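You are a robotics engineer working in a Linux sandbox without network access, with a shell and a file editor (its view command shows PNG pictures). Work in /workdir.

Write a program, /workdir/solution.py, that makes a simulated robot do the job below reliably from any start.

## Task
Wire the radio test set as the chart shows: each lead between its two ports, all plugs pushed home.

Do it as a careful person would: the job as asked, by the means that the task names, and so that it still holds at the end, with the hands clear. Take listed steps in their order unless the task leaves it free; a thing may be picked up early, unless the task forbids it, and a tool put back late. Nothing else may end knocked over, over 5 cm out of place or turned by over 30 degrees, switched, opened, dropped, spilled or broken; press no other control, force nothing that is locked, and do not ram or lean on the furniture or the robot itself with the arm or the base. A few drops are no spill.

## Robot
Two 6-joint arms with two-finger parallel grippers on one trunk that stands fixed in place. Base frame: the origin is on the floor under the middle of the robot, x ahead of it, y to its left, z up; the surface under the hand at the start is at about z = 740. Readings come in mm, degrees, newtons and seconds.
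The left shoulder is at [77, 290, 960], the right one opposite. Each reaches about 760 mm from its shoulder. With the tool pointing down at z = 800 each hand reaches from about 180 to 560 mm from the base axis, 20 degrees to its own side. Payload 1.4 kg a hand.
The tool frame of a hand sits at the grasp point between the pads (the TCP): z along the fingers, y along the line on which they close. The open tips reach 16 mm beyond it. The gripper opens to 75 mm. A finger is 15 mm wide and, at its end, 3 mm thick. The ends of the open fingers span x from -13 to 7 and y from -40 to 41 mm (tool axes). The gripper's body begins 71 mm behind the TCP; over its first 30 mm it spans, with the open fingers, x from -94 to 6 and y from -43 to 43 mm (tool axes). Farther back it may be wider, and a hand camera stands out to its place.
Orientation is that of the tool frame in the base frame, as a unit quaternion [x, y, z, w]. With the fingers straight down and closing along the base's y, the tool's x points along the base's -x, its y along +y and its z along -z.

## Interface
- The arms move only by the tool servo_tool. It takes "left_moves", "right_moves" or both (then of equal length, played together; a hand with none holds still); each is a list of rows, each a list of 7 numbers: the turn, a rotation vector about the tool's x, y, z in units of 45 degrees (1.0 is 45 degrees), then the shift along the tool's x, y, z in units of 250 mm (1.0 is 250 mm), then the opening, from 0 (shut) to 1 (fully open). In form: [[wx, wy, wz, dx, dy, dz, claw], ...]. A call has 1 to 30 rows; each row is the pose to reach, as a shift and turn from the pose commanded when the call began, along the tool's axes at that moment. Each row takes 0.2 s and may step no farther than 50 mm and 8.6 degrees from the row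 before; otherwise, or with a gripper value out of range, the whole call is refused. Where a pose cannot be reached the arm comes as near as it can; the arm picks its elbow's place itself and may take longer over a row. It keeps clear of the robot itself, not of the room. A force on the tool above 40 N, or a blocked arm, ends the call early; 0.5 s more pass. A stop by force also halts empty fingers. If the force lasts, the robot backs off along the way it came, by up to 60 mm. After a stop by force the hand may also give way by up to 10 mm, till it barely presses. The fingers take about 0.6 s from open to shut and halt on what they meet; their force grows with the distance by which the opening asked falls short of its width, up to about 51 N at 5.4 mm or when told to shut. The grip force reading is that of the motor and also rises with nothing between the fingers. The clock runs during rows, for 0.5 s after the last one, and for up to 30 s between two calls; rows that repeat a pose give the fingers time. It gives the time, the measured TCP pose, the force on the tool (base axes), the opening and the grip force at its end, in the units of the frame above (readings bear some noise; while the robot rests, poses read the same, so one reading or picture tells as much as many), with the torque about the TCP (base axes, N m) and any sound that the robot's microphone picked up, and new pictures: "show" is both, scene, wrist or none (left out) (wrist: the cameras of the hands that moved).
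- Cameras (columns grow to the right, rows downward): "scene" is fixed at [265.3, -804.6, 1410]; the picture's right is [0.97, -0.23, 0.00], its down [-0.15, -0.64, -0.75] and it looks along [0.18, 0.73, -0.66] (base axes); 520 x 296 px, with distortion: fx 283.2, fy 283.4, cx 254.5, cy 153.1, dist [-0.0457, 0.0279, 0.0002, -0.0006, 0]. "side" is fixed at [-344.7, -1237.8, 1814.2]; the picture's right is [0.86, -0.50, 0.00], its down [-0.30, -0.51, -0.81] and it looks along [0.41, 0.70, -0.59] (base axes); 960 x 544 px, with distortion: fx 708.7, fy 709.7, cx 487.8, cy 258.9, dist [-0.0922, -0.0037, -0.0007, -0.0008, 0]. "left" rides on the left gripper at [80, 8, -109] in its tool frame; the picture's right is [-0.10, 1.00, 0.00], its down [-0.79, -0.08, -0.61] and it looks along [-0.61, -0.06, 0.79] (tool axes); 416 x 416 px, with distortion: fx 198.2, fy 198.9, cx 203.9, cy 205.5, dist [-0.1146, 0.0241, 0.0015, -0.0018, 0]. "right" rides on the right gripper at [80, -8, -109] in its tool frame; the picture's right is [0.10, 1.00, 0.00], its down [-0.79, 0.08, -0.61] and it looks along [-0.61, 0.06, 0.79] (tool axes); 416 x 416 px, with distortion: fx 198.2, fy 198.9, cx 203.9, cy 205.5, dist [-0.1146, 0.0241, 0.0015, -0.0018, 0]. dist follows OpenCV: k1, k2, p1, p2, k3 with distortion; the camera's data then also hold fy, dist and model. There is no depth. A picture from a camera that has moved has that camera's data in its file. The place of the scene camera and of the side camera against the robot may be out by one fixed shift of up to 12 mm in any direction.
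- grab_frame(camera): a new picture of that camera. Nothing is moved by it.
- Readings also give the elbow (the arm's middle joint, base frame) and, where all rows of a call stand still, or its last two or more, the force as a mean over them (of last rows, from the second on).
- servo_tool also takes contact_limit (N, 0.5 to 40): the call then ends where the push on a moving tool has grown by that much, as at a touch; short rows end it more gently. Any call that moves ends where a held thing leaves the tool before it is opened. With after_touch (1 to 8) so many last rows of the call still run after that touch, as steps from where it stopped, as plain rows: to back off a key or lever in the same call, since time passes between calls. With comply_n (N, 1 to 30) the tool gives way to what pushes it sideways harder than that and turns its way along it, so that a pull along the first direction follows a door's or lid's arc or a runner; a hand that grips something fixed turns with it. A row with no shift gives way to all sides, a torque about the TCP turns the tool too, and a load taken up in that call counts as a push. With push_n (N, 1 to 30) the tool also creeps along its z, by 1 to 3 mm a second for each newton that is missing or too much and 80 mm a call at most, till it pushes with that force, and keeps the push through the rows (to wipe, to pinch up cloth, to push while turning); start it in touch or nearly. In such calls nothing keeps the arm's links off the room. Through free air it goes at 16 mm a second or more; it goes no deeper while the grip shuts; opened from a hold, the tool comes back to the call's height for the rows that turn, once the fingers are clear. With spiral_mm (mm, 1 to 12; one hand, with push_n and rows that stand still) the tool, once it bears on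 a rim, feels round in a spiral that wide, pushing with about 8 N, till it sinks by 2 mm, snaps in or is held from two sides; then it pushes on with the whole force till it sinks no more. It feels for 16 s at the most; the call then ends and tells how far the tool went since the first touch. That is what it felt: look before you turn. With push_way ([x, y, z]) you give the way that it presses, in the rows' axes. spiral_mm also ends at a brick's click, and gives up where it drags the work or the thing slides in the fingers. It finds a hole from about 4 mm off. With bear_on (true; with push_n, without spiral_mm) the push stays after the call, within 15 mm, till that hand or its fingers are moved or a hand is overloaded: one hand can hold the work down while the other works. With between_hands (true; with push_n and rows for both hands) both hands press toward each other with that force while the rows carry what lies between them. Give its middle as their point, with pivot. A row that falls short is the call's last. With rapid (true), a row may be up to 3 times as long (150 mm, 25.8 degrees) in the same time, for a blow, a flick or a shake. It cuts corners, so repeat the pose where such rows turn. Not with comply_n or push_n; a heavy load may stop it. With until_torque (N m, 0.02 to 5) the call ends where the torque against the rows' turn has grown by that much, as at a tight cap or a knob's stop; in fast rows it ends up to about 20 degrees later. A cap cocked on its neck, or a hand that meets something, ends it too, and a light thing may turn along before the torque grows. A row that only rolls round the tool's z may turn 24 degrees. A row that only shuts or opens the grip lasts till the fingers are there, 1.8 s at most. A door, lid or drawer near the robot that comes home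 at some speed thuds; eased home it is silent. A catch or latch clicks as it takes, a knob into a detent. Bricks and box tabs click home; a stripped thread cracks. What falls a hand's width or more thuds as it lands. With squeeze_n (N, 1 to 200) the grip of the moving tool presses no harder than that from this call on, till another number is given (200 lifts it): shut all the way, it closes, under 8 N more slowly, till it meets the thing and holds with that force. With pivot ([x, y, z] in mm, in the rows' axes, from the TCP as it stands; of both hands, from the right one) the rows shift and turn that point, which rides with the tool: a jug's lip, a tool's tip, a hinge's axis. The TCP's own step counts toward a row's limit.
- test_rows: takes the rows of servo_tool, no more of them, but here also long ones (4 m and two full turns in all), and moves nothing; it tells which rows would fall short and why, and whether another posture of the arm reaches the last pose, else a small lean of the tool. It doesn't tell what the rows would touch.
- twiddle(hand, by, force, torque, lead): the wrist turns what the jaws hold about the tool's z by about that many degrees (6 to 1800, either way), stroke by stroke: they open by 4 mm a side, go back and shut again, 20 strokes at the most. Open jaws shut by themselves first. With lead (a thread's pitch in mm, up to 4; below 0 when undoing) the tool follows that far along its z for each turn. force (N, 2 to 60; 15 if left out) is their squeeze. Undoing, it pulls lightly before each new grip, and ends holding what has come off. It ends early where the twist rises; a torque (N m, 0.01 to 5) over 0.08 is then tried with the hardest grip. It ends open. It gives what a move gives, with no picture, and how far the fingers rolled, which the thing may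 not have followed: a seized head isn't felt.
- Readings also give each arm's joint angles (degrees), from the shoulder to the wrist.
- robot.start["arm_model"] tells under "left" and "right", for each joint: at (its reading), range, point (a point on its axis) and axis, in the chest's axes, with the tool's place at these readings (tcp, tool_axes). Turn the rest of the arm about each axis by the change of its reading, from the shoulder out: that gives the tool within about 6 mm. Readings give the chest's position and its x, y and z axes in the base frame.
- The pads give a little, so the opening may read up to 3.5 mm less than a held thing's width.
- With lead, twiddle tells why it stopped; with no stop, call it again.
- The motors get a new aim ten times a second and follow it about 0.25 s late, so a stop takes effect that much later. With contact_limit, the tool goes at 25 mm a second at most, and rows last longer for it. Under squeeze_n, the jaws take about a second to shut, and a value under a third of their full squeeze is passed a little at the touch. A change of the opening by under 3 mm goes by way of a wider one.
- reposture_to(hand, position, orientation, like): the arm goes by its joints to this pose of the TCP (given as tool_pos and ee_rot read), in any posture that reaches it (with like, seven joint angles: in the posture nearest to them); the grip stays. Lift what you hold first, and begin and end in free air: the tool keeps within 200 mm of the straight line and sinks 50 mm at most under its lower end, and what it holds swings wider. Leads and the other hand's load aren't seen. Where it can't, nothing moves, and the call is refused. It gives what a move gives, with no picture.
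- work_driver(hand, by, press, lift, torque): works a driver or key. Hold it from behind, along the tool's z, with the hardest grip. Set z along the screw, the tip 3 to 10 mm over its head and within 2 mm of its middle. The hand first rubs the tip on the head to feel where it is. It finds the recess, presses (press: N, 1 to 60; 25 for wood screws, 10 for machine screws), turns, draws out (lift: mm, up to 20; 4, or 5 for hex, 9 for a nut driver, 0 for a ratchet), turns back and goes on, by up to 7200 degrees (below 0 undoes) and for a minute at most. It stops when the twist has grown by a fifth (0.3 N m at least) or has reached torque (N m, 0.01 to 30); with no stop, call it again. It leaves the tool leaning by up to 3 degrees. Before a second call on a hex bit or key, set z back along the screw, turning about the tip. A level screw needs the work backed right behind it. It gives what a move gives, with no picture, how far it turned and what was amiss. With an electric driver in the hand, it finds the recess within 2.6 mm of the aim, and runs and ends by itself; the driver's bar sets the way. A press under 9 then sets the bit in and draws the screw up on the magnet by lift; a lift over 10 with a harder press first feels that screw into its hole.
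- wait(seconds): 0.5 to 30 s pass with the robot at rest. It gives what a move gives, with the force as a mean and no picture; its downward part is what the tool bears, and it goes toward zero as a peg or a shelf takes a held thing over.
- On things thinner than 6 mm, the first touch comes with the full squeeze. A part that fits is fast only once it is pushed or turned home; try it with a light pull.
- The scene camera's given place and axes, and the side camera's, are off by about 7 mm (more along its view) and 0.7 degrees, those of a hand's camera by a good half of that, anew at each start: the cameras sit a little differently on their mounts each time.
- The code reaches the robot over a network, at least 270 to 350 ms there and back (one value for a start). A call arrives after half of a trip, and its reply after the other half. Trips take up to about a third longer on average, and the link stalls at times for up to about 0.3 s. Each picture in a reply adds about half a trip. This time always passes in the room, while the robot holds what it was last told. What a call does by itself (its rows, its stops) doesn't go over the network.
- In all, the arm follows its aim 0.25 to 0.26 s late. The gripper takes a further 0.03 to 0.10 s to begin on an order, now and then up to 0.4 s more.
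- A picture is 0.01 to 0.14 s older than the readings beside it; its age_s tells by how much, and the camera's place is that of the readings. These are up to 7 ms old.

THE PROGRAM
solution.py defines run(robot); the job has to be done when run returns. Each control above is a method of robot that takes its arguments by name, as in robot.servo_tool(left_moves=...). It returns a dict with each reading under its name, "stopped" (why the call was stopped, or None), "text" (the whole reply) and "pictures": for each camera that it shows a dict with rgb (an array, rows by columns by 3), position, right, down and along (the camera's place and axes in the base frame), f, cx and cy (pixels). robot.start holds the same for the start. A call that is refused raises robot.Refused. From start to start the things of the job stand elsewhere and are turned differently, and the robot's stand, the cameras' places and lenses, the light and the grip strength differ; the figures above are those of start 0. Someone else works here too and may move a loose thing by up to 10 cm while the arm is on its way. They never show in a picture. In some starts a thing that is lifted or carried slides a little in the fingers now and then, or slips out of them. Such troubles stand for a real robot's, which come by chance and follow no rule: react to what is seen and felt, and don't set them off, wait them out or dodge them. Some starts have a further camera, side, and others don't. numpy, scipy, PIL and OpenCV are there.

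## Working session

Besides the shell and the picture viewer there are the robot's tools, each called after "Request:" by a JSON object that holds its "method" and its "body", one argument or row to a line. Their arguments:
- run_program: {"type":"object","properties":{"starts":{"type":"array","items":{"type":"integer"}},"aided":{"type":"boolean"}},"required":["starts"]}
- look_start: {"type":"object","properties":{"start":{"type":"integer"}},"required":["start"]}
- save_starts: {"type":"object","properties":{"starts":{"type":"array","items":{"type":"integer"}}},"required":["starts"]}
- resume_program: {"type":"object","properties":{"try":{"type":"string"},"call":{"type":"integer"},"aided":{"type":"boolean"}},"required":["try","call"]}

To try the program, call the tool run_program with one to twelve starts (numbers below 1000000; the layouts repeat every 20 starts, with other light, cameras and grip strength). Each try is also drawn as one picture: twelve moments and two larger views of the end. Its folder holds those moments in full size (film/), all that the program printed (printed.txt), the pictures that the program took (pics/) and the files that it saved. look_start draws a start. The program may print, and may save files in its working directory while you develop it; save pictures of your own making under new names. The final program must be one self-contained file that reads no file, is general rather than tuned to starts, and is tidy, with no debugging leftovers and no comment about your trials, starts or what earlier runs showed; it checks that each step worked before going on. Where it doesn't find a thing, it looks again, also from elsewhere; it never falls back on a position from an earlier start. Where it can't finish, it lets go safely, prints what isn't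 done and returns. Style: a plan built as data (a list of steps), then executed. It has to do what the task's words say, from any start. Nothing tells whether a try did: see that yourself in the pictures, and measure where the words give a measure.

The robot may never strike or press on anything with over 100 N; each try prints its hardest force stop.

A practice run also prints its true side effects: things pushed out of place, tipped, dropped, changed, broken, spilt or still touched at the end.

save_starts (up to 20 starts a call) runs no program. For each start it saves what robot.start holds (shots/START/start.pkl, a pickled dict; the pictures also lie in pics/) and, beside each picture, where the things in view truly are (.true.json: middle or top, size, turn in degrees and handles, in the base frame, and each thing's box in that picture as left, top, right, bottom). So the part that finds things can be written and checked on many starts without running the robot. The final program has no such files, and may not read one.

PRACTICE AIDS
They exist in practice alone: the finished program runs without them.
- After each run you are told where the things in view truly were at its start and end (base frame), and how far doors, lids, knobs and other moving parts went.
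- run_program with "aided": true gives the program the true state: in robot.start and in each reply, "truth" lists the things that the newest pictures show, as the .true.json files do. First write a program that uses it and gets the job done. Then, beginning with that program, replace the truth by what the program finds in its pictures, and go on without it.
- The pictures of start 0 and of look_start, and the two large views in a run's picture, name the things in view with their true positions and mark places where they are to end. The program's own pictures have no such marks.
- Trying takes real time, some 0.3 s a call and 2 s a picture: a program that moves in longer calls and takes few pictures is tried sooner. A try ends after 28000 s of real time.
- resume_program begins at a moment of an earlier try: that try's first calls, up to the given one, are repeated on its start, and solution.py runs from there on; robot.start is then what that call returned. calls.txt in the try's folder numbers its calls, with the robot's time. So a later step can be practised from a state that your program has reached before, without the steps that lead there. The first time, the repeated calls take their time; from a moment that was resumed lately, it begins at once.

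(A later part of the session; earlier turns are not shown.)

View /workdir/v/out.png

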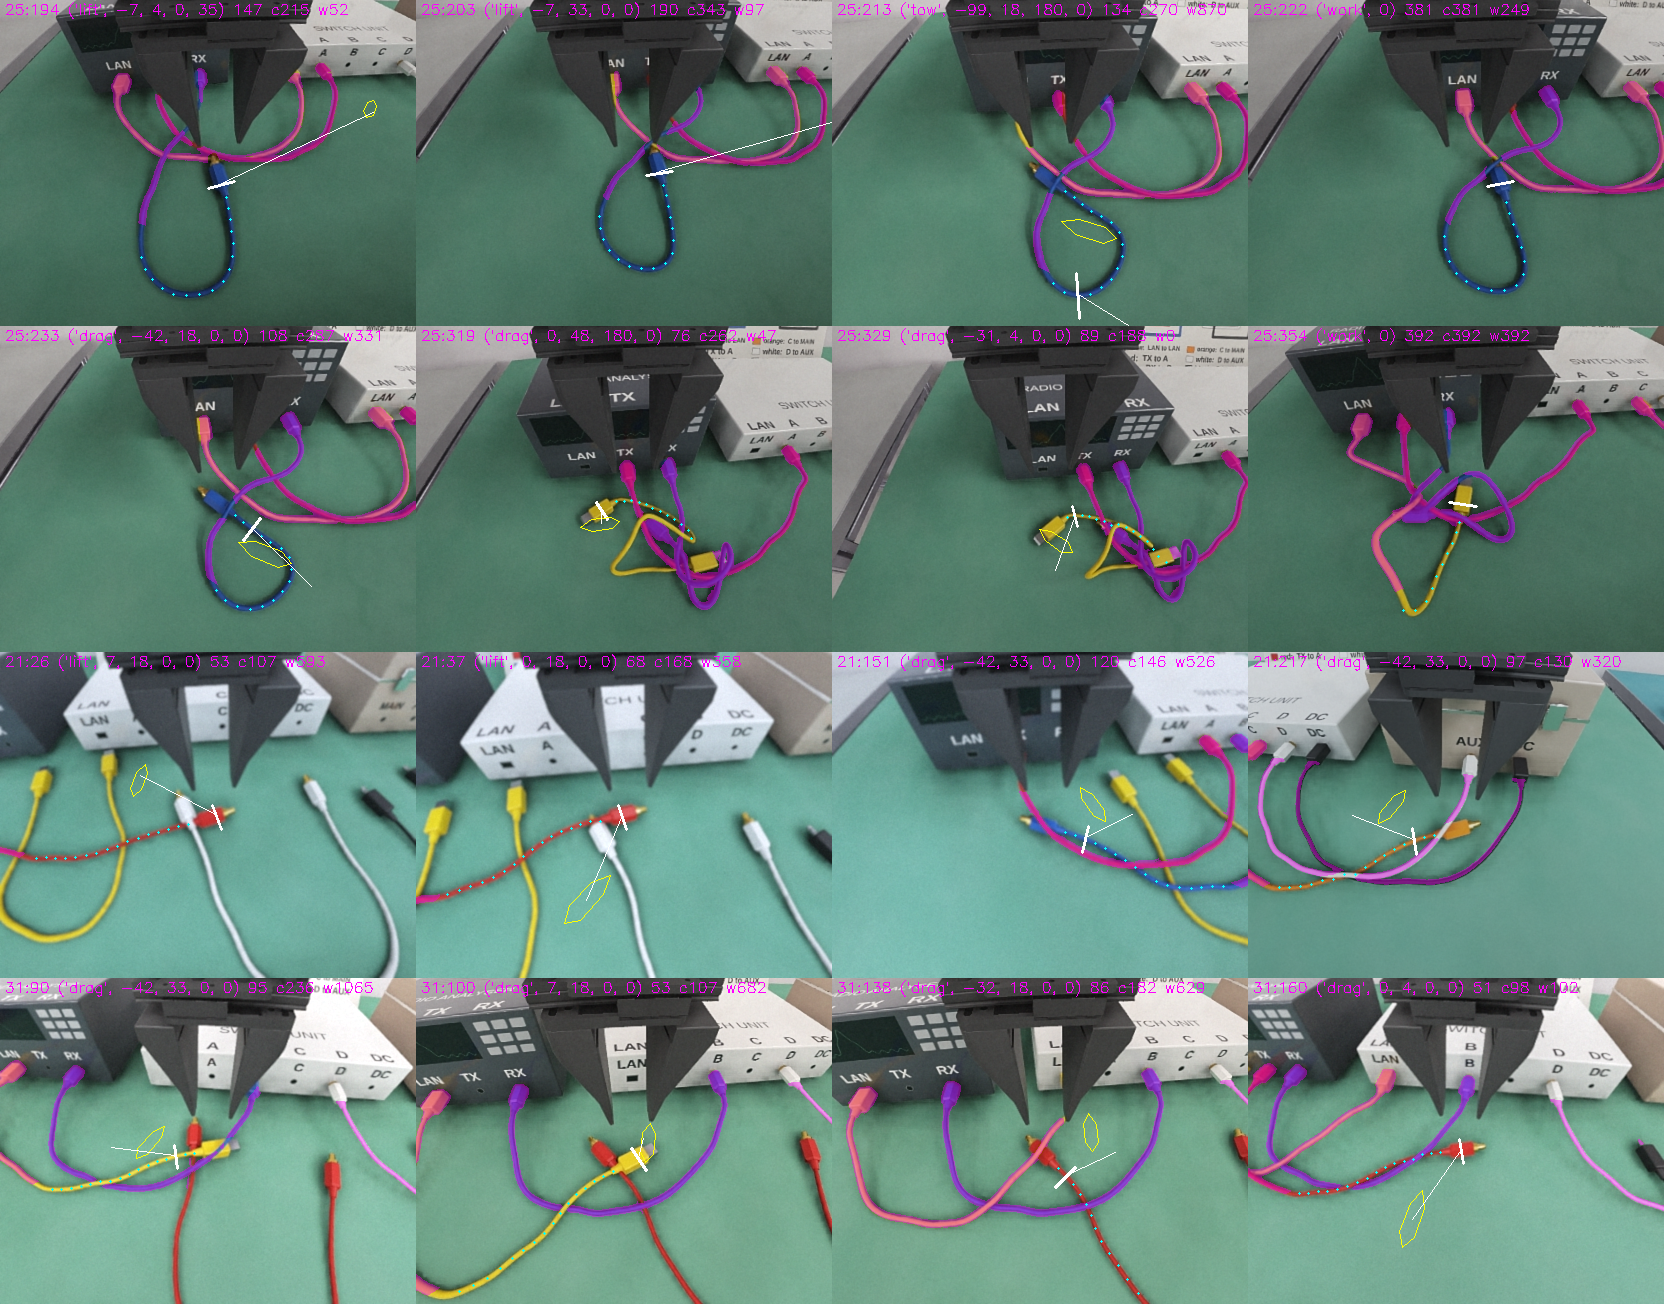

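Request:
{"method": "run_program", "body": {
  "starts": [45,56,59,51,42,53,52,47,40,43,46,48]
}}

```text
start 45: the program ran to its end; ended at 869 s after 277 calls; force stops 0; side effects: none; picture: runs/023_start45/film.png
truly, at the start (base frame, mm): yellow lead middle [315.0, 184.0, 747.0]; yellow plug middle [430.0, 227.0, 747.0], turned -97.0 degrees; yellow plug middle [419.0, 142.0, 747.0], turned -97.0 degrees; red lead middle [290.0, -15.0, 743.0]; red plug middle [392.0, 43.0, 747.0], turned -82.0 degrees; red plug middle [404.0, -42.0, 747.0], turned -82.0 degrees; blue lead middle [231.0, 128.0, 743.0]; blue plug middle [301.0, 223.0, 747.0], turned -58.0 degrees; blue plug middle [347.0, 150.0, 747.0], turned -58.0 degrees; orange lead middle [339.0, -477.0, 743.0]; orange plug middle [435.0, -408.0, 747.0], turned -75.0 degrees; orange plug middle [456.0, -491.0, 747.0], turned -75.0 degrees; white lead middle [272.0, -128.0, 743.0]; white plug middle [387.0, -104.0, 747.0], turned -99.0 degrees; white plug middle [373.0, -189.0, 747.0], turned -99.0 degrees; black lead middle [353.0, -253.0, 743.0]
truly, at the end (base frame, mm): yellow lead middle [375.0, 167.0, 753.0]; yellow plug middle [468.0, 295.0, 770.0], turned -90.0 degrees; yellow plug middle [467.0, 50.0, 770.0], turned -90.0 degrees; red lead middle [372.0, 120.0, 754.0]; red plug middle [465.0, 240.0, 770.0], turned -89.0 degrees; red plug middle [465.0, -2.0, 770.0], turned -91.0 degrees; blue lead middle [373.0, 63.0, 756.0]; blue plug middle [465.0, 185.0, 770.0], turned -90.0 degrees; blue plug middle [465.0, -54.0, 770.0], turned -90.0 degrees; orange lead middle [373.0, -233.0, 752.0]; orange plug middle [465.0, -106.0, 770.0], turned -89.0 degrees; orange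 plug middle [465.0, -345.0, 770.0], turned -90.0 degrees; white lead middle [372.0, -272.0, 756.0]; white plug middle [465.0, -158.0, 770.0], turned -90.0 degrees; white plug middle [465.0, -400.0, 770.0], turned -91.0 degrees; black lead middle [373.0, -333.0, 753.0]
All six leads are plugged in.
calls 277 pics 82 real 1181 in calls 960

start 56: the program ran to its end; ended at 914 s after 304 calls; force stops 0; side effects: none; picture: runs/023_start56/film.png
truly, at the start (base frame, mm): yellow lead middle [406.0, 173.0, 743.0]; yellow plug middle [503.0, 242.0, 747.0], turned -76.0 degrees; yellow plug middle [526.0, 158.0, 747.0], turned -76.0 degrees; red lead middle [347.0, -73.0, 743.0]; red plug middle [452.0, -21.0, 747.0], turned -85.0 degrees; red plug middle [460.0, -107.0, 747.0], turned -86.0 degrees; blue lead middle [326.0, 346.0, 743.0]; blue plug middle [430.0, 400.0, 747.0], turned -84.0 degrees; blue plug middle [439.0, 314.0, 747.0], turned -84.0 degrees; orange lead middle [429.0, -517.0, 743.0]; orange plug middle [505.0, -427.0, 747.0], turned -61.0 degrees; orange plug middle [546.0, -503.0, 747.0], turned -61.0 degrees; white lead middle [367.0, -100.0, 744.0]; white plug middle [479.0, -59.0, 747.0], turned -92.0 degrees; white plug middle [473.0, -145.0, 747.0], turned -91.0 degrees; black lead middle [246.0, -177.0, 744.0]
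truly, at the end (base frame, mm): yellow lead middle [423.0, 221.0, 753.0]; yellow plug middle [518.0, 345.0, 770.0], turned -90.0 degrees; yellow plug middle [517.0, 100.0, 770.0], turned -90.0 degrees; red lead middle [422.0, 169.0, 756.0]; red plug middle [515.0, 290.0, 770.0], turned -90.0 degrees; red plug middle [515.0, 48.0, 770.0], turned -91.0 degrees; blue lead middle [422.0, 115.0, 754.0]; blue plug middle [515.0, 235.0, 770.0], turned -90.0 degrees; blue plug middle [515.0, -4.0, 770.0], turned -91.0 degrees; orange lead middle [422.0, -174.0, 759.0]; orange plug middle [514.0, -295.0, 770.0], turned 90.0 degrees; orange plug middle [515.0, -56.0, 770.0], turned 91.0 degrees; white lead middle [423.0, -230.0, 755.0]; white plug middle [515.0, -108.0, 770.0], turned -89.0 degrees; white plug middle [514.0, -351.0, 770.0], turned -89.0 degrees; black lead middle [422.0, -280.0, 756.0]
All six leads are plugged in.
calls 304 pics 79 real 1267 in calls 1118

start 59: the program ran to its end; ended at 830 s after 280 calls; force stops 0; side effects: none; picture: runs/023_start59/film.png
truly, at the start (base frame, mm): yellow lead middle [331.0, 64.0, 745.0]; yellow plug middle [445.0, 100.0, 747.0], turned -94.0 degrees; yellow plug middle [441.0, 14.0, 747.0], turned -93.0 degrees; red lead middle [321.0, -156.0, 743.0]; red plug middle [419.0, -90.0, 747.0], turned -78.0 degrees; red plug middle [436.0, -175.0, 747.0], turned -77.0 degrees; blue lead middle [326.0, 151.0, 743.0]; blue plug middle [393.0, 247.0, 747.0], turned -57.0 degrees; blue plug middle [441.0, 176.0, 747.0], turned -57.0 degrees; orange lead middle [382.0, -619.0, 743.0]; orange plug middle [485.0, -562.0, 747.0], turned -82.0 degrees; orange plug middle [496.0, -648.0, 747.0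], turned -82.0 degrees; white lead middle [339.0, -237.0, 744.0]; white plug middle [454.0, -215.0, 747.0], turned -100.0 degrees; white plug middle [438.0, -300.0, 747.0], turned -101.0 degrees; black lead middle [318.0, -414.0, 743.0]
truly, at the end (base frame, mm): yellow lead middle [423.0, 71.0, 754.0]; yellow plug middle [518.0, 195.0, 770.0], turned -90.0 degrees; yellow plug middle [517.0, -50.0, 770.0], turned -90.0 degrees; red lead middle [429.0, 10.0, 752.0]; red plug middle [515.0, 139.0, 770.0], turned -89.0 degrees; red plug middle [515.0, -102.0, 770.0], turned -91.0 degrees; blue lead middle [421.0, -36.0, 754.0]; blue plug middle [515.0, 84.0, 770.0], turned -88.0 degrees; blue plug middle [515.0, -154.0, 769.0], turned -90.0 degrees; orange lead middle [421.0, -325.0, 754.0]; orange plug middle [515.0, -206.0, 770.0], turned -90.0 degrees; orange plug middle [515.0, -445.0, 770.0], turned -91.0 degrees; white lead middle [425.0, -369.0, 753.0]; white plug middle [515.0, -258.0, 770.0], turned -90.0 degrees; white plug middle [515.0, -500.0, 770.0], turned -90.0 degrees; black lead middle [423.0, -431.0, 756.0]
All six leads are plugged in.
calls 280 pics 79 real 1217 in calls 1064

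start 51: the program ran to its end; ended at 800 s after 276 calls; force stops 1, the hardest at 40 N; side effects: none; picture: runs/023_start51/film.png
truly, at the start (base frame, mm): yellow lead middle [352.0, -20.0, 745.0]; yellow plug middle [444.0, 57.0, 747.0], turned -71.0 degrees; yellow plug middle [473.0, -26.0, 747.0], turned -73.0 degrees; red lead middle [333.0, -41.0, 745.0]; red plug middle [456.0, 7.0, 747.0], turned -83.0 degrees; red plug middle [429.0, -78.0, 747.0], turned -84.0 degrees; blue lead middle [370.0, 277.0, 743.0]; blue plug middle [478.0, 324.0, 747.0], turned -88.0 degrees; blue plug middle [481.0, 238.0, 747.0], turned -88.0 degrees; orange lead middle [314.0, -441.0, 743.0]; orange plug middle [431.0, -426.0, 747.0], turned -104.0 degrees; orange plug middle [410.0, -509.0, 747.0], turned -104.0 degrees; white lead middle [319.0, -123.0, 743.0]; white plug middle [437.0, -127.0, 747.0], turned -113.0 degrees; white plug middle [403.0, -206.0, 747.0], turned -114.0 degrees; black lead middle [340.0, -318.0, 743.0]
truly, at the end (base frame, mm): yellow lead middle [423.0, 174.0, 754.0]; yellow plug middle [518.0, 295.0, 770.0], turned -90.0 degrees; yellow plug middle [517.0, 50.0, 770.0], turned -90.0 degrees; red lead middle [423.0, 117.0, 756.0]; red plug middle [515.0, 240.0, 770.0], turned -89.0 degrees; red plug middle [515.0, -2.0, 770.0], turned -90.0 degrees; blue lead middle [425.0, 76.0, 753.0]; blue plug middle [515.0, 185.0, 770.0], turned -90.0 degrees; blue plug middle [515.0, -54.0, 769.0], turned -91.0 degrees; orange lead middle [428.0, -245.0, 758.0]; orange plug middle [515.0, -106.0, 770.0], turned -90.0 degrees; orange plug middle [515.0, -346.0, 770.0], turned -87.0 degrees; white lead middle [422.0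, -279.0, 754.0]; white plug middle [515.0, -158.0, 770.0], turned -90.0 degrees; white plug middle [515.0, -400.0, 770.0], turned -90.0 degrees; black lead middle [428.0, -315.0, 756.0]
All six leads are plugged in.
calls 276 pics 76 real 1127 in calls 983

start 42: the program ran to its end; ended at 776 s after 265 calls; force stops 0; side effects: none; picture: runs/023_start42/film.png
truly, at the start (base frame, mm): yellow lead middle [280.0, 24.0, 743.0]; yellow plug middle [396.0, 56.0, 747.0], turned -95.0 degrees; yellow plug middle [388.0, -29.0, 747.0], turned -95.0 degrees; red lead middle [314.0, -200.0, 744.0]; red plug middle [424.0, -160.0, 747.0], turned -91.0 degrees; red plug middle [423.0, -247.0, 747.0], turned -95.0 degrees; blue lead middle [392.0, 234.0, 743.0]; blue plug middle [497.0, 287.0, 747.0], turned -85.0 degrees; blue plug middle [505.0, 201.0, 747.0], turned -85.0 degrees; orange lead middle [250.0, -413.0, 744.0]; orange plug middle [367.0, -405.0, 747.0], turned -107.0 degrees; orange plug middle [341.0, -487.0, 747.0], turned -107.0 degrees; white lead middle [356.0, -253.0, 743.0]; white plug middle [465.0, -208.0, 747.0], turned -89.0 degrees; white plug middle [466.0, -294.0, 747.0], turned -89.0 degrees; black lead middle [323.0, -395.0, 746.0]
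truly, at the end (base frame, mm): yellow lead middle [423.0, 72.0, 754.0]; yellow plug middle [517.0, 194.0, 770.0], turned -88.0 degrees; yellow plug middle [517.0, -50.0, 770.0], turned -90.0 degrees; red lead middle [422.0, 15.0, 754.0]; red plug middle [515.0, 140.0, 770.0], turned -90.0 degrees; red plug middle [515.0, -102.0, 770.0], turned -90.0 degrees; blue lead middle [421.0, -35.0, 755.0]; blue plug middle [515.0, 85.0, 770.0], turned -89.0 degrees; blue plug middle [515.0, -154.0, 770.0], turned -90.0 degrees; orange lead middle [422.0, -325.0, 753.0]; orange plug middle [515.0, -206.0, 770.0], turned -90.0 degrees; orange plug middle [515.0, -445.0, 770.0], turned -91.0 degrees; white lead middle [431.0, -363.0, 754.0]; white plug middle [515.0, -258.0, 770.0], turned -91.0 degrees; white plug middle [515.0, -500.0, 770.0], turned -91.0 degrees; black lead middle [431.0, -427.0, 754.0]
All six leads are plugged in.
calls 265 pics 67 real 1086 in calls 952

start 53: the program ran to its end; ended at 920 s after 332 calls; force stops 1, the hardest at 40 N; side effects: none; picture: runs/023_start53/film.png
truly, at the start (base frame, mm): yellow lead middle [297.0, 270.0, 743.0]; yellow plug middle [417.0, 280.0, 747.0], turned -106.0 degrees; yellow plug middle [393.0, 197.0, 747.0], turned -106.0 degrees; red lead middle [258.0, 126.0, 743.0]; red plug middle [378.0, 137.0, 747.0], turned -104.0 degrees; red plug middle [351.0, 60.0, 747.0], turned -105.0 degrees; blue lead middle [280.0, 405.0, 743.0]; blue plug middle [397.0, 418.0, 747.0], turned -105.0 degrees; blue plug middle [374.0, 335.0, 747.0], turned -105.0 degrees; orange lead middle [279.0, -220.0, 743.0]; orange plug middle [395.0, -201.0, 747.0], turned -102.0 degrees; orange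 plug middle [376.0, -286.0, 747.0], turned -102.0 degrees; white lead middle [276.0, 10.0, 743.0]; white plug middle [394.0, 1.0, 747.0], turned -118.0 degrees; white plug middle [354.0, -75.0, 747.0], turned -116.0 degrees; black lead middle [344.0, -111.0, 743.0]
truly, at the end (base frame, mm): yellow lead middle [378.0, 257.0, 757.0]; yellow plug middle [468.0, 395.0, 770.0], turned -90.0 degrees; yellow plug middle [467.0, 150.0, 770.0], turned -90.0 degrees; red lead middle [375.0, 213.0, 754.0]; red plug middle [465.0, 339.0, 770.0], turned -87.0 degrees; red plug middle [465.0, 98.0, 770.0], turned -90.0 degrees; blue lead middle [376.0, 183.0, 754.0]; blue plug middle [465.0, 285.0, 769.0], turned -90.0 degrees; blue plug middle [464.0, 47.0, 770.0], turned -94.0 degrees; orange lead middle [377.0, -144.0, 757.0]; orange plug middle [465.0, -6.0, 770.0], turned -89.0 degrees; orange plug middle [465.0, -245.0, 770.0], turned -90.0 degrees; white lead middle [373.0, -177.0, 755.0]; white plug middle [465.0, -58.0, 770.0], turned -89.0 degrees; white plug middle [465.0, -300.0, 770.0], turned -90.0 degrees; black lead middle [378.0, -217.0, 755.0]
All six leads are plugged in.
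calls 332 pics 89 real 1281 in calls 1119

start 52: the program ran to its end; ended at 917 s after 314 calls; force stops 0; side effects: none; picture: runs/023_start52/film.png
truly, at the start (base frame, mm): yellow lead middle [288.0, 79.0, 743.0]; yellow plug middle [379.0, 156.0, 747.0], turned -71.0 degrees; yellow plug middle [408.0, 75.0, 747.0], turned -71.0 degrees; red lead middle [264.0, -44.0, 744.0]; red plug middle [348.0, 41.0, 747.0], turned -65.0 degrees; red plug middle [379.0, -39.0, 747.0], turned -67.0 degrees; blue lead middle [260.0, 259.0, 743.0]; blue plug middle [348.0, 337.0, 747.0], turned -70.0 degrees; blue plug middle [377.0, 256.0, 747.0], turned -70.0 degrees; orange lead middle [242.0, -294.0, 744.0]; orange plug middle [359.0, -302.0, 747.0], turned -115.0 degrees; orange plug middle [323.0, -380.0, 747.0], turned -115.0 degrees; white lead middle [307.0, -126.0, 744.0]; white plug middle [419.0, -97.0, 747.0], turned -96.0 degrees; white plug middle [413.0, -182.0, 747.0], turned -97.0 degrees; black lead middle [242.0, -211.0, 745.0]
truly, at the end (base frame, mm): yellow lead middle [373.0, 167.0, 753.0]; yellow plug middle [467.0, 295.0, 769.0], turned -89.0 degrees; yellow plug middle [467.0, 50.0, 770.0], turned -90.0 degrees; red lead middle [374.0, 112.0, 754.0]; red plug middle [465.0, 240.0, 770.0], turned -89.0 degrees; red plug middle [465.0, -2.0, 770.0], turned -90.0 degrees; blue lead middle [372.0, 65.0, 754.0]; blue plug middle [465.0, 185.0, 770.0], turned -90.0 degrees; blue plug middle [465.0, -54.0, 770.0], turned -91.0 degrees; orange lead middle [373.0, -234.0, 756.0]; orange plug middle [465.0, -106.0, 770.0], turned -90.0 degrees; orange plug middle [465.0, -345.0, 770.0], turned -90.0 degrees; white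 lead middle [374.0, -270.0, 754.0]; white plug middle [465.0, -158.0, 770.0], turned -90.0 degrees; white plug middle [465.0, -400.0, 770.0], turned -91.0 degrees; black lead middle [373.0, -328.0, 753.0]
All six leads are plugged in.
calls 314 pics 87 real 1336 in calls 1150

start 47: the program ran to its end; ended at 739 s after 254 calls; force stops 0; side effects: none; picture: runs/023_start47/film.png
truly, at the start (base frame, mm): yellow lead middle [376.0, 353.0, 743.0]; yellow plug middle [495.0, 341.0, 747.0], turned -117.0 degrees; yellow plug middle [456.0, 264.0, 747.0], turned -117.0 degrees; red lead middle [372.0, 120.0, 743.0]; red plug middle [482.0, 160.0, 747.0], turned -92.0 degrees; red plug middle [480.0, 74.0, 747.0], turned -92.0 degrees; blue lead middle [370.0, 460.0, 744.0]; blue plug middle [490.0, 473.0, 747.0], turned -102.0 degrees; blue plug middle [461.0, 388.0, 747.0], turned -107.0 degrees; orange lead middle [285.0, -401.0, 743.0]; orange plug middle [354.0, -305.0, 747.0], turned -57.0 degrees; orange plug middle [401.0, -377.0, 747.0], turned -57.0 degrees; white lead middle [383.0, -74.0, 743.0]; white plug middle [449.0, 21.0, 747.0], turned -58.0 degrees; white plug middle [499.0, -49.0, 747.0], turned -56.0 degrees; black lead middle [376.0, -101.0, 745.0]
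truly, at the end (base frame, mm): yellow lead middle [423.0, 272.0, 754.0]; yellow plug middle [518.0, 395.0, 770.0], turned -90.0 degrees; yellow plug middle [518.0, 150.0, 770.0], turned -90.0 degrees; red lead middle [422.0, 219.0, 755.0]; red plug middle [515.0, 340.0, 770.0], turned -89.0 degrees; red plug middle [515.0, 98.0, 770.0], turned -91.0 degrees; blue lead middle [421.0, 166.0, 758.0]; blue plug middle [515.0, 285.0, 770.0], turned -90.0 degrees; blue plug middle [515.0, 46.0, 770.0], turned -91.0 degrees; orange lead middle [421.0, -131.0, 761.0]; orange plug middle [515.0, -6.0, 770.0], turned -90.0 degrees; orange plug middle [515.0, -245.0, 770.0], turned -90.0 degrees; white lead middle [422.0, -179.0, 754.0]; white plug middle [515.0, -58.0, 770.0], turned -90.0 degrees; white plug middle [515.0, -300.0, 770.0], turned -90.0 degrees; black lead middle [447.0, -228.0, 765.0]
All six leads are plugged in.
calls 254 pics 70 real 1089 in calls 951

start 40: the program ran to its end; ended at 722 s after 249 calls; force stops 0; side effects: none; picture: runs/023_start40/film.png
truly, at the start (base frame, mm): yellow lead middle [325.0, 143.0, 743.0]; yellow plug middle [438.0, 184.0, 747.0], turned -91.0 degrees; yellow plug middle [436.0, 98.0, 747.0], turned -91.0 degrees; red lead middle [289.0, 27.0, 743.0]; red plug middle [402.0, 60.0, 747.0], turned -96.0 degrees; red plug middle [394.0, -26.0, 747.0], turned -96.0 degrees; blue lead middle [265.0, 261.0, 743.0]; blue plug middle [381.0, 282.0, 747.0], turned -101.0 degrees; blue plug middle [364.0, 197.0, 747.0], turned -101.0 degrees; orange lead middle [299.0, -471.0, 743.0]; orange plug middle [369.0, -376.0, 747.0], turned -58.0 degrees; orange plug middle [415.0, -450.0, 747.0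], turned -58.0 degrees; white lead middle [312.0, -217.0, 743.0]; white plug middle [417.0, -164.0, 747.0], turned -85.0 degrees; white plug middle [425.0, -250.0, 747.0], turned -85.0 degrees; black lead middle [374.0, -224.0, 744.0]
truly, at the end (base frame, mm): yellow lead middle [380.0, 235.0, 757.0]; yellow plug middle [467.0, 345.0, 770.0], turned -90.0 degrees; yellow plug middle [468.0, 100.0, 770.0], turned 90.0 degrees; red lead middle [374.0, 162.0, 756.0]; red plug middle [465.0, 290.0, 770.0], turned -90.0 degrees; red plug middle [465.0, 48.0, 770.0], turned -90.0 degrees; blue lead middle [373.0, 122.0, 754.0]; blue plug middle [465.0, 235.0, 770.0], turned -90.0 degrees; blue plug middle [465.0, -4.0, 770.0], turned -91.0 degrees; orange lead middle [373.0, -186.0, 757.0]; orange plug middle [465.0, -56.0, 770.0], turned -90.0 degrees; orange plug middle [465.0, -295.0, 770.0], turned -90.0 degrees; white lead middle [374.0, -218.0, 755.0]; white plug middle [465.0, -108.0, 770.0], turned -90.0 degrees; white plug middle [465.0, -350.0, 770.0], turned -90.0 degrees; black lead middle [373.0, -284.0, 755.0]
All six leads are plugged in.
calls 249 pics 69 real 1155 in calls 1007

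start 43: the program ran to its end; ended at 1413 s after 485 calls; force stops 0; side effects: none; picture: runs/023_start43/film.png
truly, at the start (base frame, mm): yellow lead middle [317.0, 103.0, 743.0]; yellow plug middle [436.0, 119.0, 747.0], turned -103.0 degrees; yellow plug middle [416.0, 35.0, 747.0], turned -103.0 degrees; red lead middle [290.0, -37.0, 744.0]; red plug middle [418.0, 0.0, 747.0], turned -91.0 degrees; red plug middle [380.0, -96.0, 747.0], turned -93.0 degrees; blue lead middle [262.0, 232.0, 743.0]; blue plug middle [379.0, 244.0, 747.0], turned -106.0 degrees; blue plug middle [356.0, 161.0, 747.0], turned -106.0 degrees; orange lead middle [254.0, -545.0, 743.0]; orange plug middle [330.0, -455.0, 747.0], turned -61.0 degrees; orange plug middle [371.0, -531.0, 747.0], turned -61.0 degrees; white lead middle [272.0, -141.0, 744.0]; white plug middle [387.0, -156.0, 747.0], turned -118.0 degrees; white plug middle [349.0, -232.0, 747.0], turned -120.0 degrees; black lead middle [324.0, -392.0, 743.0]
truly, at the end (base frame, mm): yellow lead middle [373.0, 122.0, 754.0]; yellow plug middle [467.0, 245.0, 770.0], turned -89.0 degrees; yellow plug middle [467.0, 0.0, 770.0], turned -90.0 degrees; red lead middle [376.0, 58.0, 757.0]; red plug middle [465.0, 190.0, 770.0], turned -90.0 degrees; red plug middle [465.0, -52.0, 770.0], turned -90.0 degrees; blue lead middle [372.0, 15.0, 753.0]; blue plug middle [465.0, 135.0, 770.0], turned -89.0 degrees; blue plug middle [465.0, -104.0, 769.0], turned -91.0 degrees; orange lead middle [372.0, -276.0, 754.0]; orange plug middle [465.0, -156.0, 770.0], turned -89.0 degrees; orange plug middle [465.0, -395.0, 770.0], turned -90.0 degrees; white lead middle [378.0, -317.0, 756.0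]; white plug middle [465.0, -208.0, 770.0], turned -92.0 degrees; white plug middle [465.0, -450.0, 770.0], turned -91.0 degrees; black lead middle [374.0, -372.0, 753.0]
All six leads are plugged in.
calls 485 pics 137 real 1850 in calls 1513

start 46: the program ran to its end; ended at 690 s after 242 calls; force stops 0; side effects: none; picture: runs/023_start46/film.png
truly, at the start (base frame, mm): yellow lead middle [249.0, 64.0, 743.0]; yellow plug middle [319.0, 161.0, 747.0], turned -57.0 degrees; yellow plug middle [366.0, 89.0, 747.0], turned -57.0 degrees; red lead middle [334.0, 106.0, 744.0]; red plug middle [454.0, 139.0, 747.0], turned -109.0 degrees; red plug middle [426.0, 57.0, 747.0], turned -109.0 degrees; blue lead middle [250.0, 259.0, 743.0]; blue plug middle [359.0, 302.0, 747.0], turned -90.0 degrees; blue plug middle [359.0, 216.0, 747.0], turned -90.0 degrees; orange lead middle [275.0, -416.0, 743.0]; orange plug middle [392.0, -414.0, 747.0], turned -110.0 degrees; orange plug middle [362.0, -495.0, 747.0], turned -110.0 degrees; white lead middle [264.0, -192.0, 743.0]; white plug middle [364.0, -130.0, 747.0], turned -80.0 degrees; white plug middle [379.0, -215.0, 747.0], turned -80.0 degrees; black lead middle [341.0, -296.0, 743.0]
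truly, at the end (base frame, mm): yellow lead middle [373.0, 171.0, 752.0]; yellow plug middle [467.0, 295.0, 769.0], turned -89.0 degrees; yellow plug middle [467.0, 50.0, 770.0], turned -90.0 degrees; red lead middle [375.0, 110.0, 756.0]; red plug middle [465.0, 240.0, 770.0], turned -90.0 degrees; red plug middle [465.0, -2.0, 770.0], turned -90.0 degrees; blue lead middle [371.0, 68.0, 755.0]; blue plug middle [465.0, 185.0, 770.0], turned -90.0 degrees; blue plug middle [465.0, -54.0, 770.0], turned -91.0 degrees; orange lead middle [371.0, -229.0, 755.0]; orange plug middle [465.0, -106.0, 770.0], turned -89.0 degrees; orange plug middle [465.0, -345.0, 770.0], turned -90.0 degrees; white lead middle [372.0, -278.0, 754.0]; white plug middle [465.0, -158.0, 770.0], turned -90.0 degrees; white plug middle [465.0, -400.0, 770.0], turned -90.0 degrees; black lead middle [373.0, -327.0, 754.0]
All six leads are plugged in.
calls 242 pics 68 real 972 in calls 865

start 48: the program ran to its end; ended at 886 s after 292 calls; force stops 0; side effects: none; picture: runs/023_start48/film.png
truly, at the start (base frame, mm): yellow lead middle [248.0, 80.0, 743.0]; yellow plug middle [362.0, 115.0, 747.0], turned -94.0 degrees; yellow plug middle [357.0, 29.0, 747.0], turned -94.0 degrees; red lead middle [305.0, -27.0, 743.0]; red plug middle [420.0, 12.0, 747.0], turned -97.0 degrees; red plug middle [410.0, -73.0, 747.0], turned -97.0 degrees; blue lead middle [340.0, 199.0, 743.0]; blue plug middle [441.0, 258.0, 747.0], turned -81.0 degrees; blue plug middle [454.0, 173.0, 747.0], turned -81.0 degrees; orange lead middle [273.0, -445.0, 743.0]; orange plug middle [356.0, -361.0, 747.0], turned -66.0 degrees; orange plug middle [391.0, -440.0, 747.0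], turned -66.0 degrees; white lead middle [268.0, -221.0, 743.0]; white plug middle [353.0, -140.0, 747.0], turned -68.0 degrees; white plug middle [386.0, -220.0, 747.0], turned -68.0 degrees; black lead middle [235.0, -298.0, 744.0]
truly, at the end (base frame, mm): yellow lead middle [373.0, 119.0, 753.0]; yellow plug middle [467.0, 244.0, 770.0], turned -89.0 degrees; yellow plug middle [467.0, 0.0, 770.0], turned -90.0 degrees; red lead middle [372.0, 71.0, 757.0]; red plug middle [465.0, 190.0, 770.0], turned -90.0 degrees; red plug middle [465.0, -52.0, 770.0], turned -90.0 degrees; blue lead middle [372.0, 18.0, 754.0]; blue plug middle [465.0, 135.0, 770.0], turned -90.0 degrees; blue plug middle [465.0, -104.0, 770.0], turned -90.0 degrees; orange lead middle [376.0, -292.0, 755.0]; orange plug middle [465.0, -157.0, 770.0], turned -89.0 degrees; orange plug middle [465.0, -395.0, 770.0], turned -90.0 degrees; white lead middle [373.0, -319.0, 755.0]; white plug middle [465.0, -208.0, 770.0], turned -90.0 degrees; white plug middle [465.0, -450.0, 770.0], turned -91.0 degrees; black lead middle [373.0, -377.0, 754.0]
All six leads are plugged in.
calls 292 pics 76 real 1215 in calls 1054
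```

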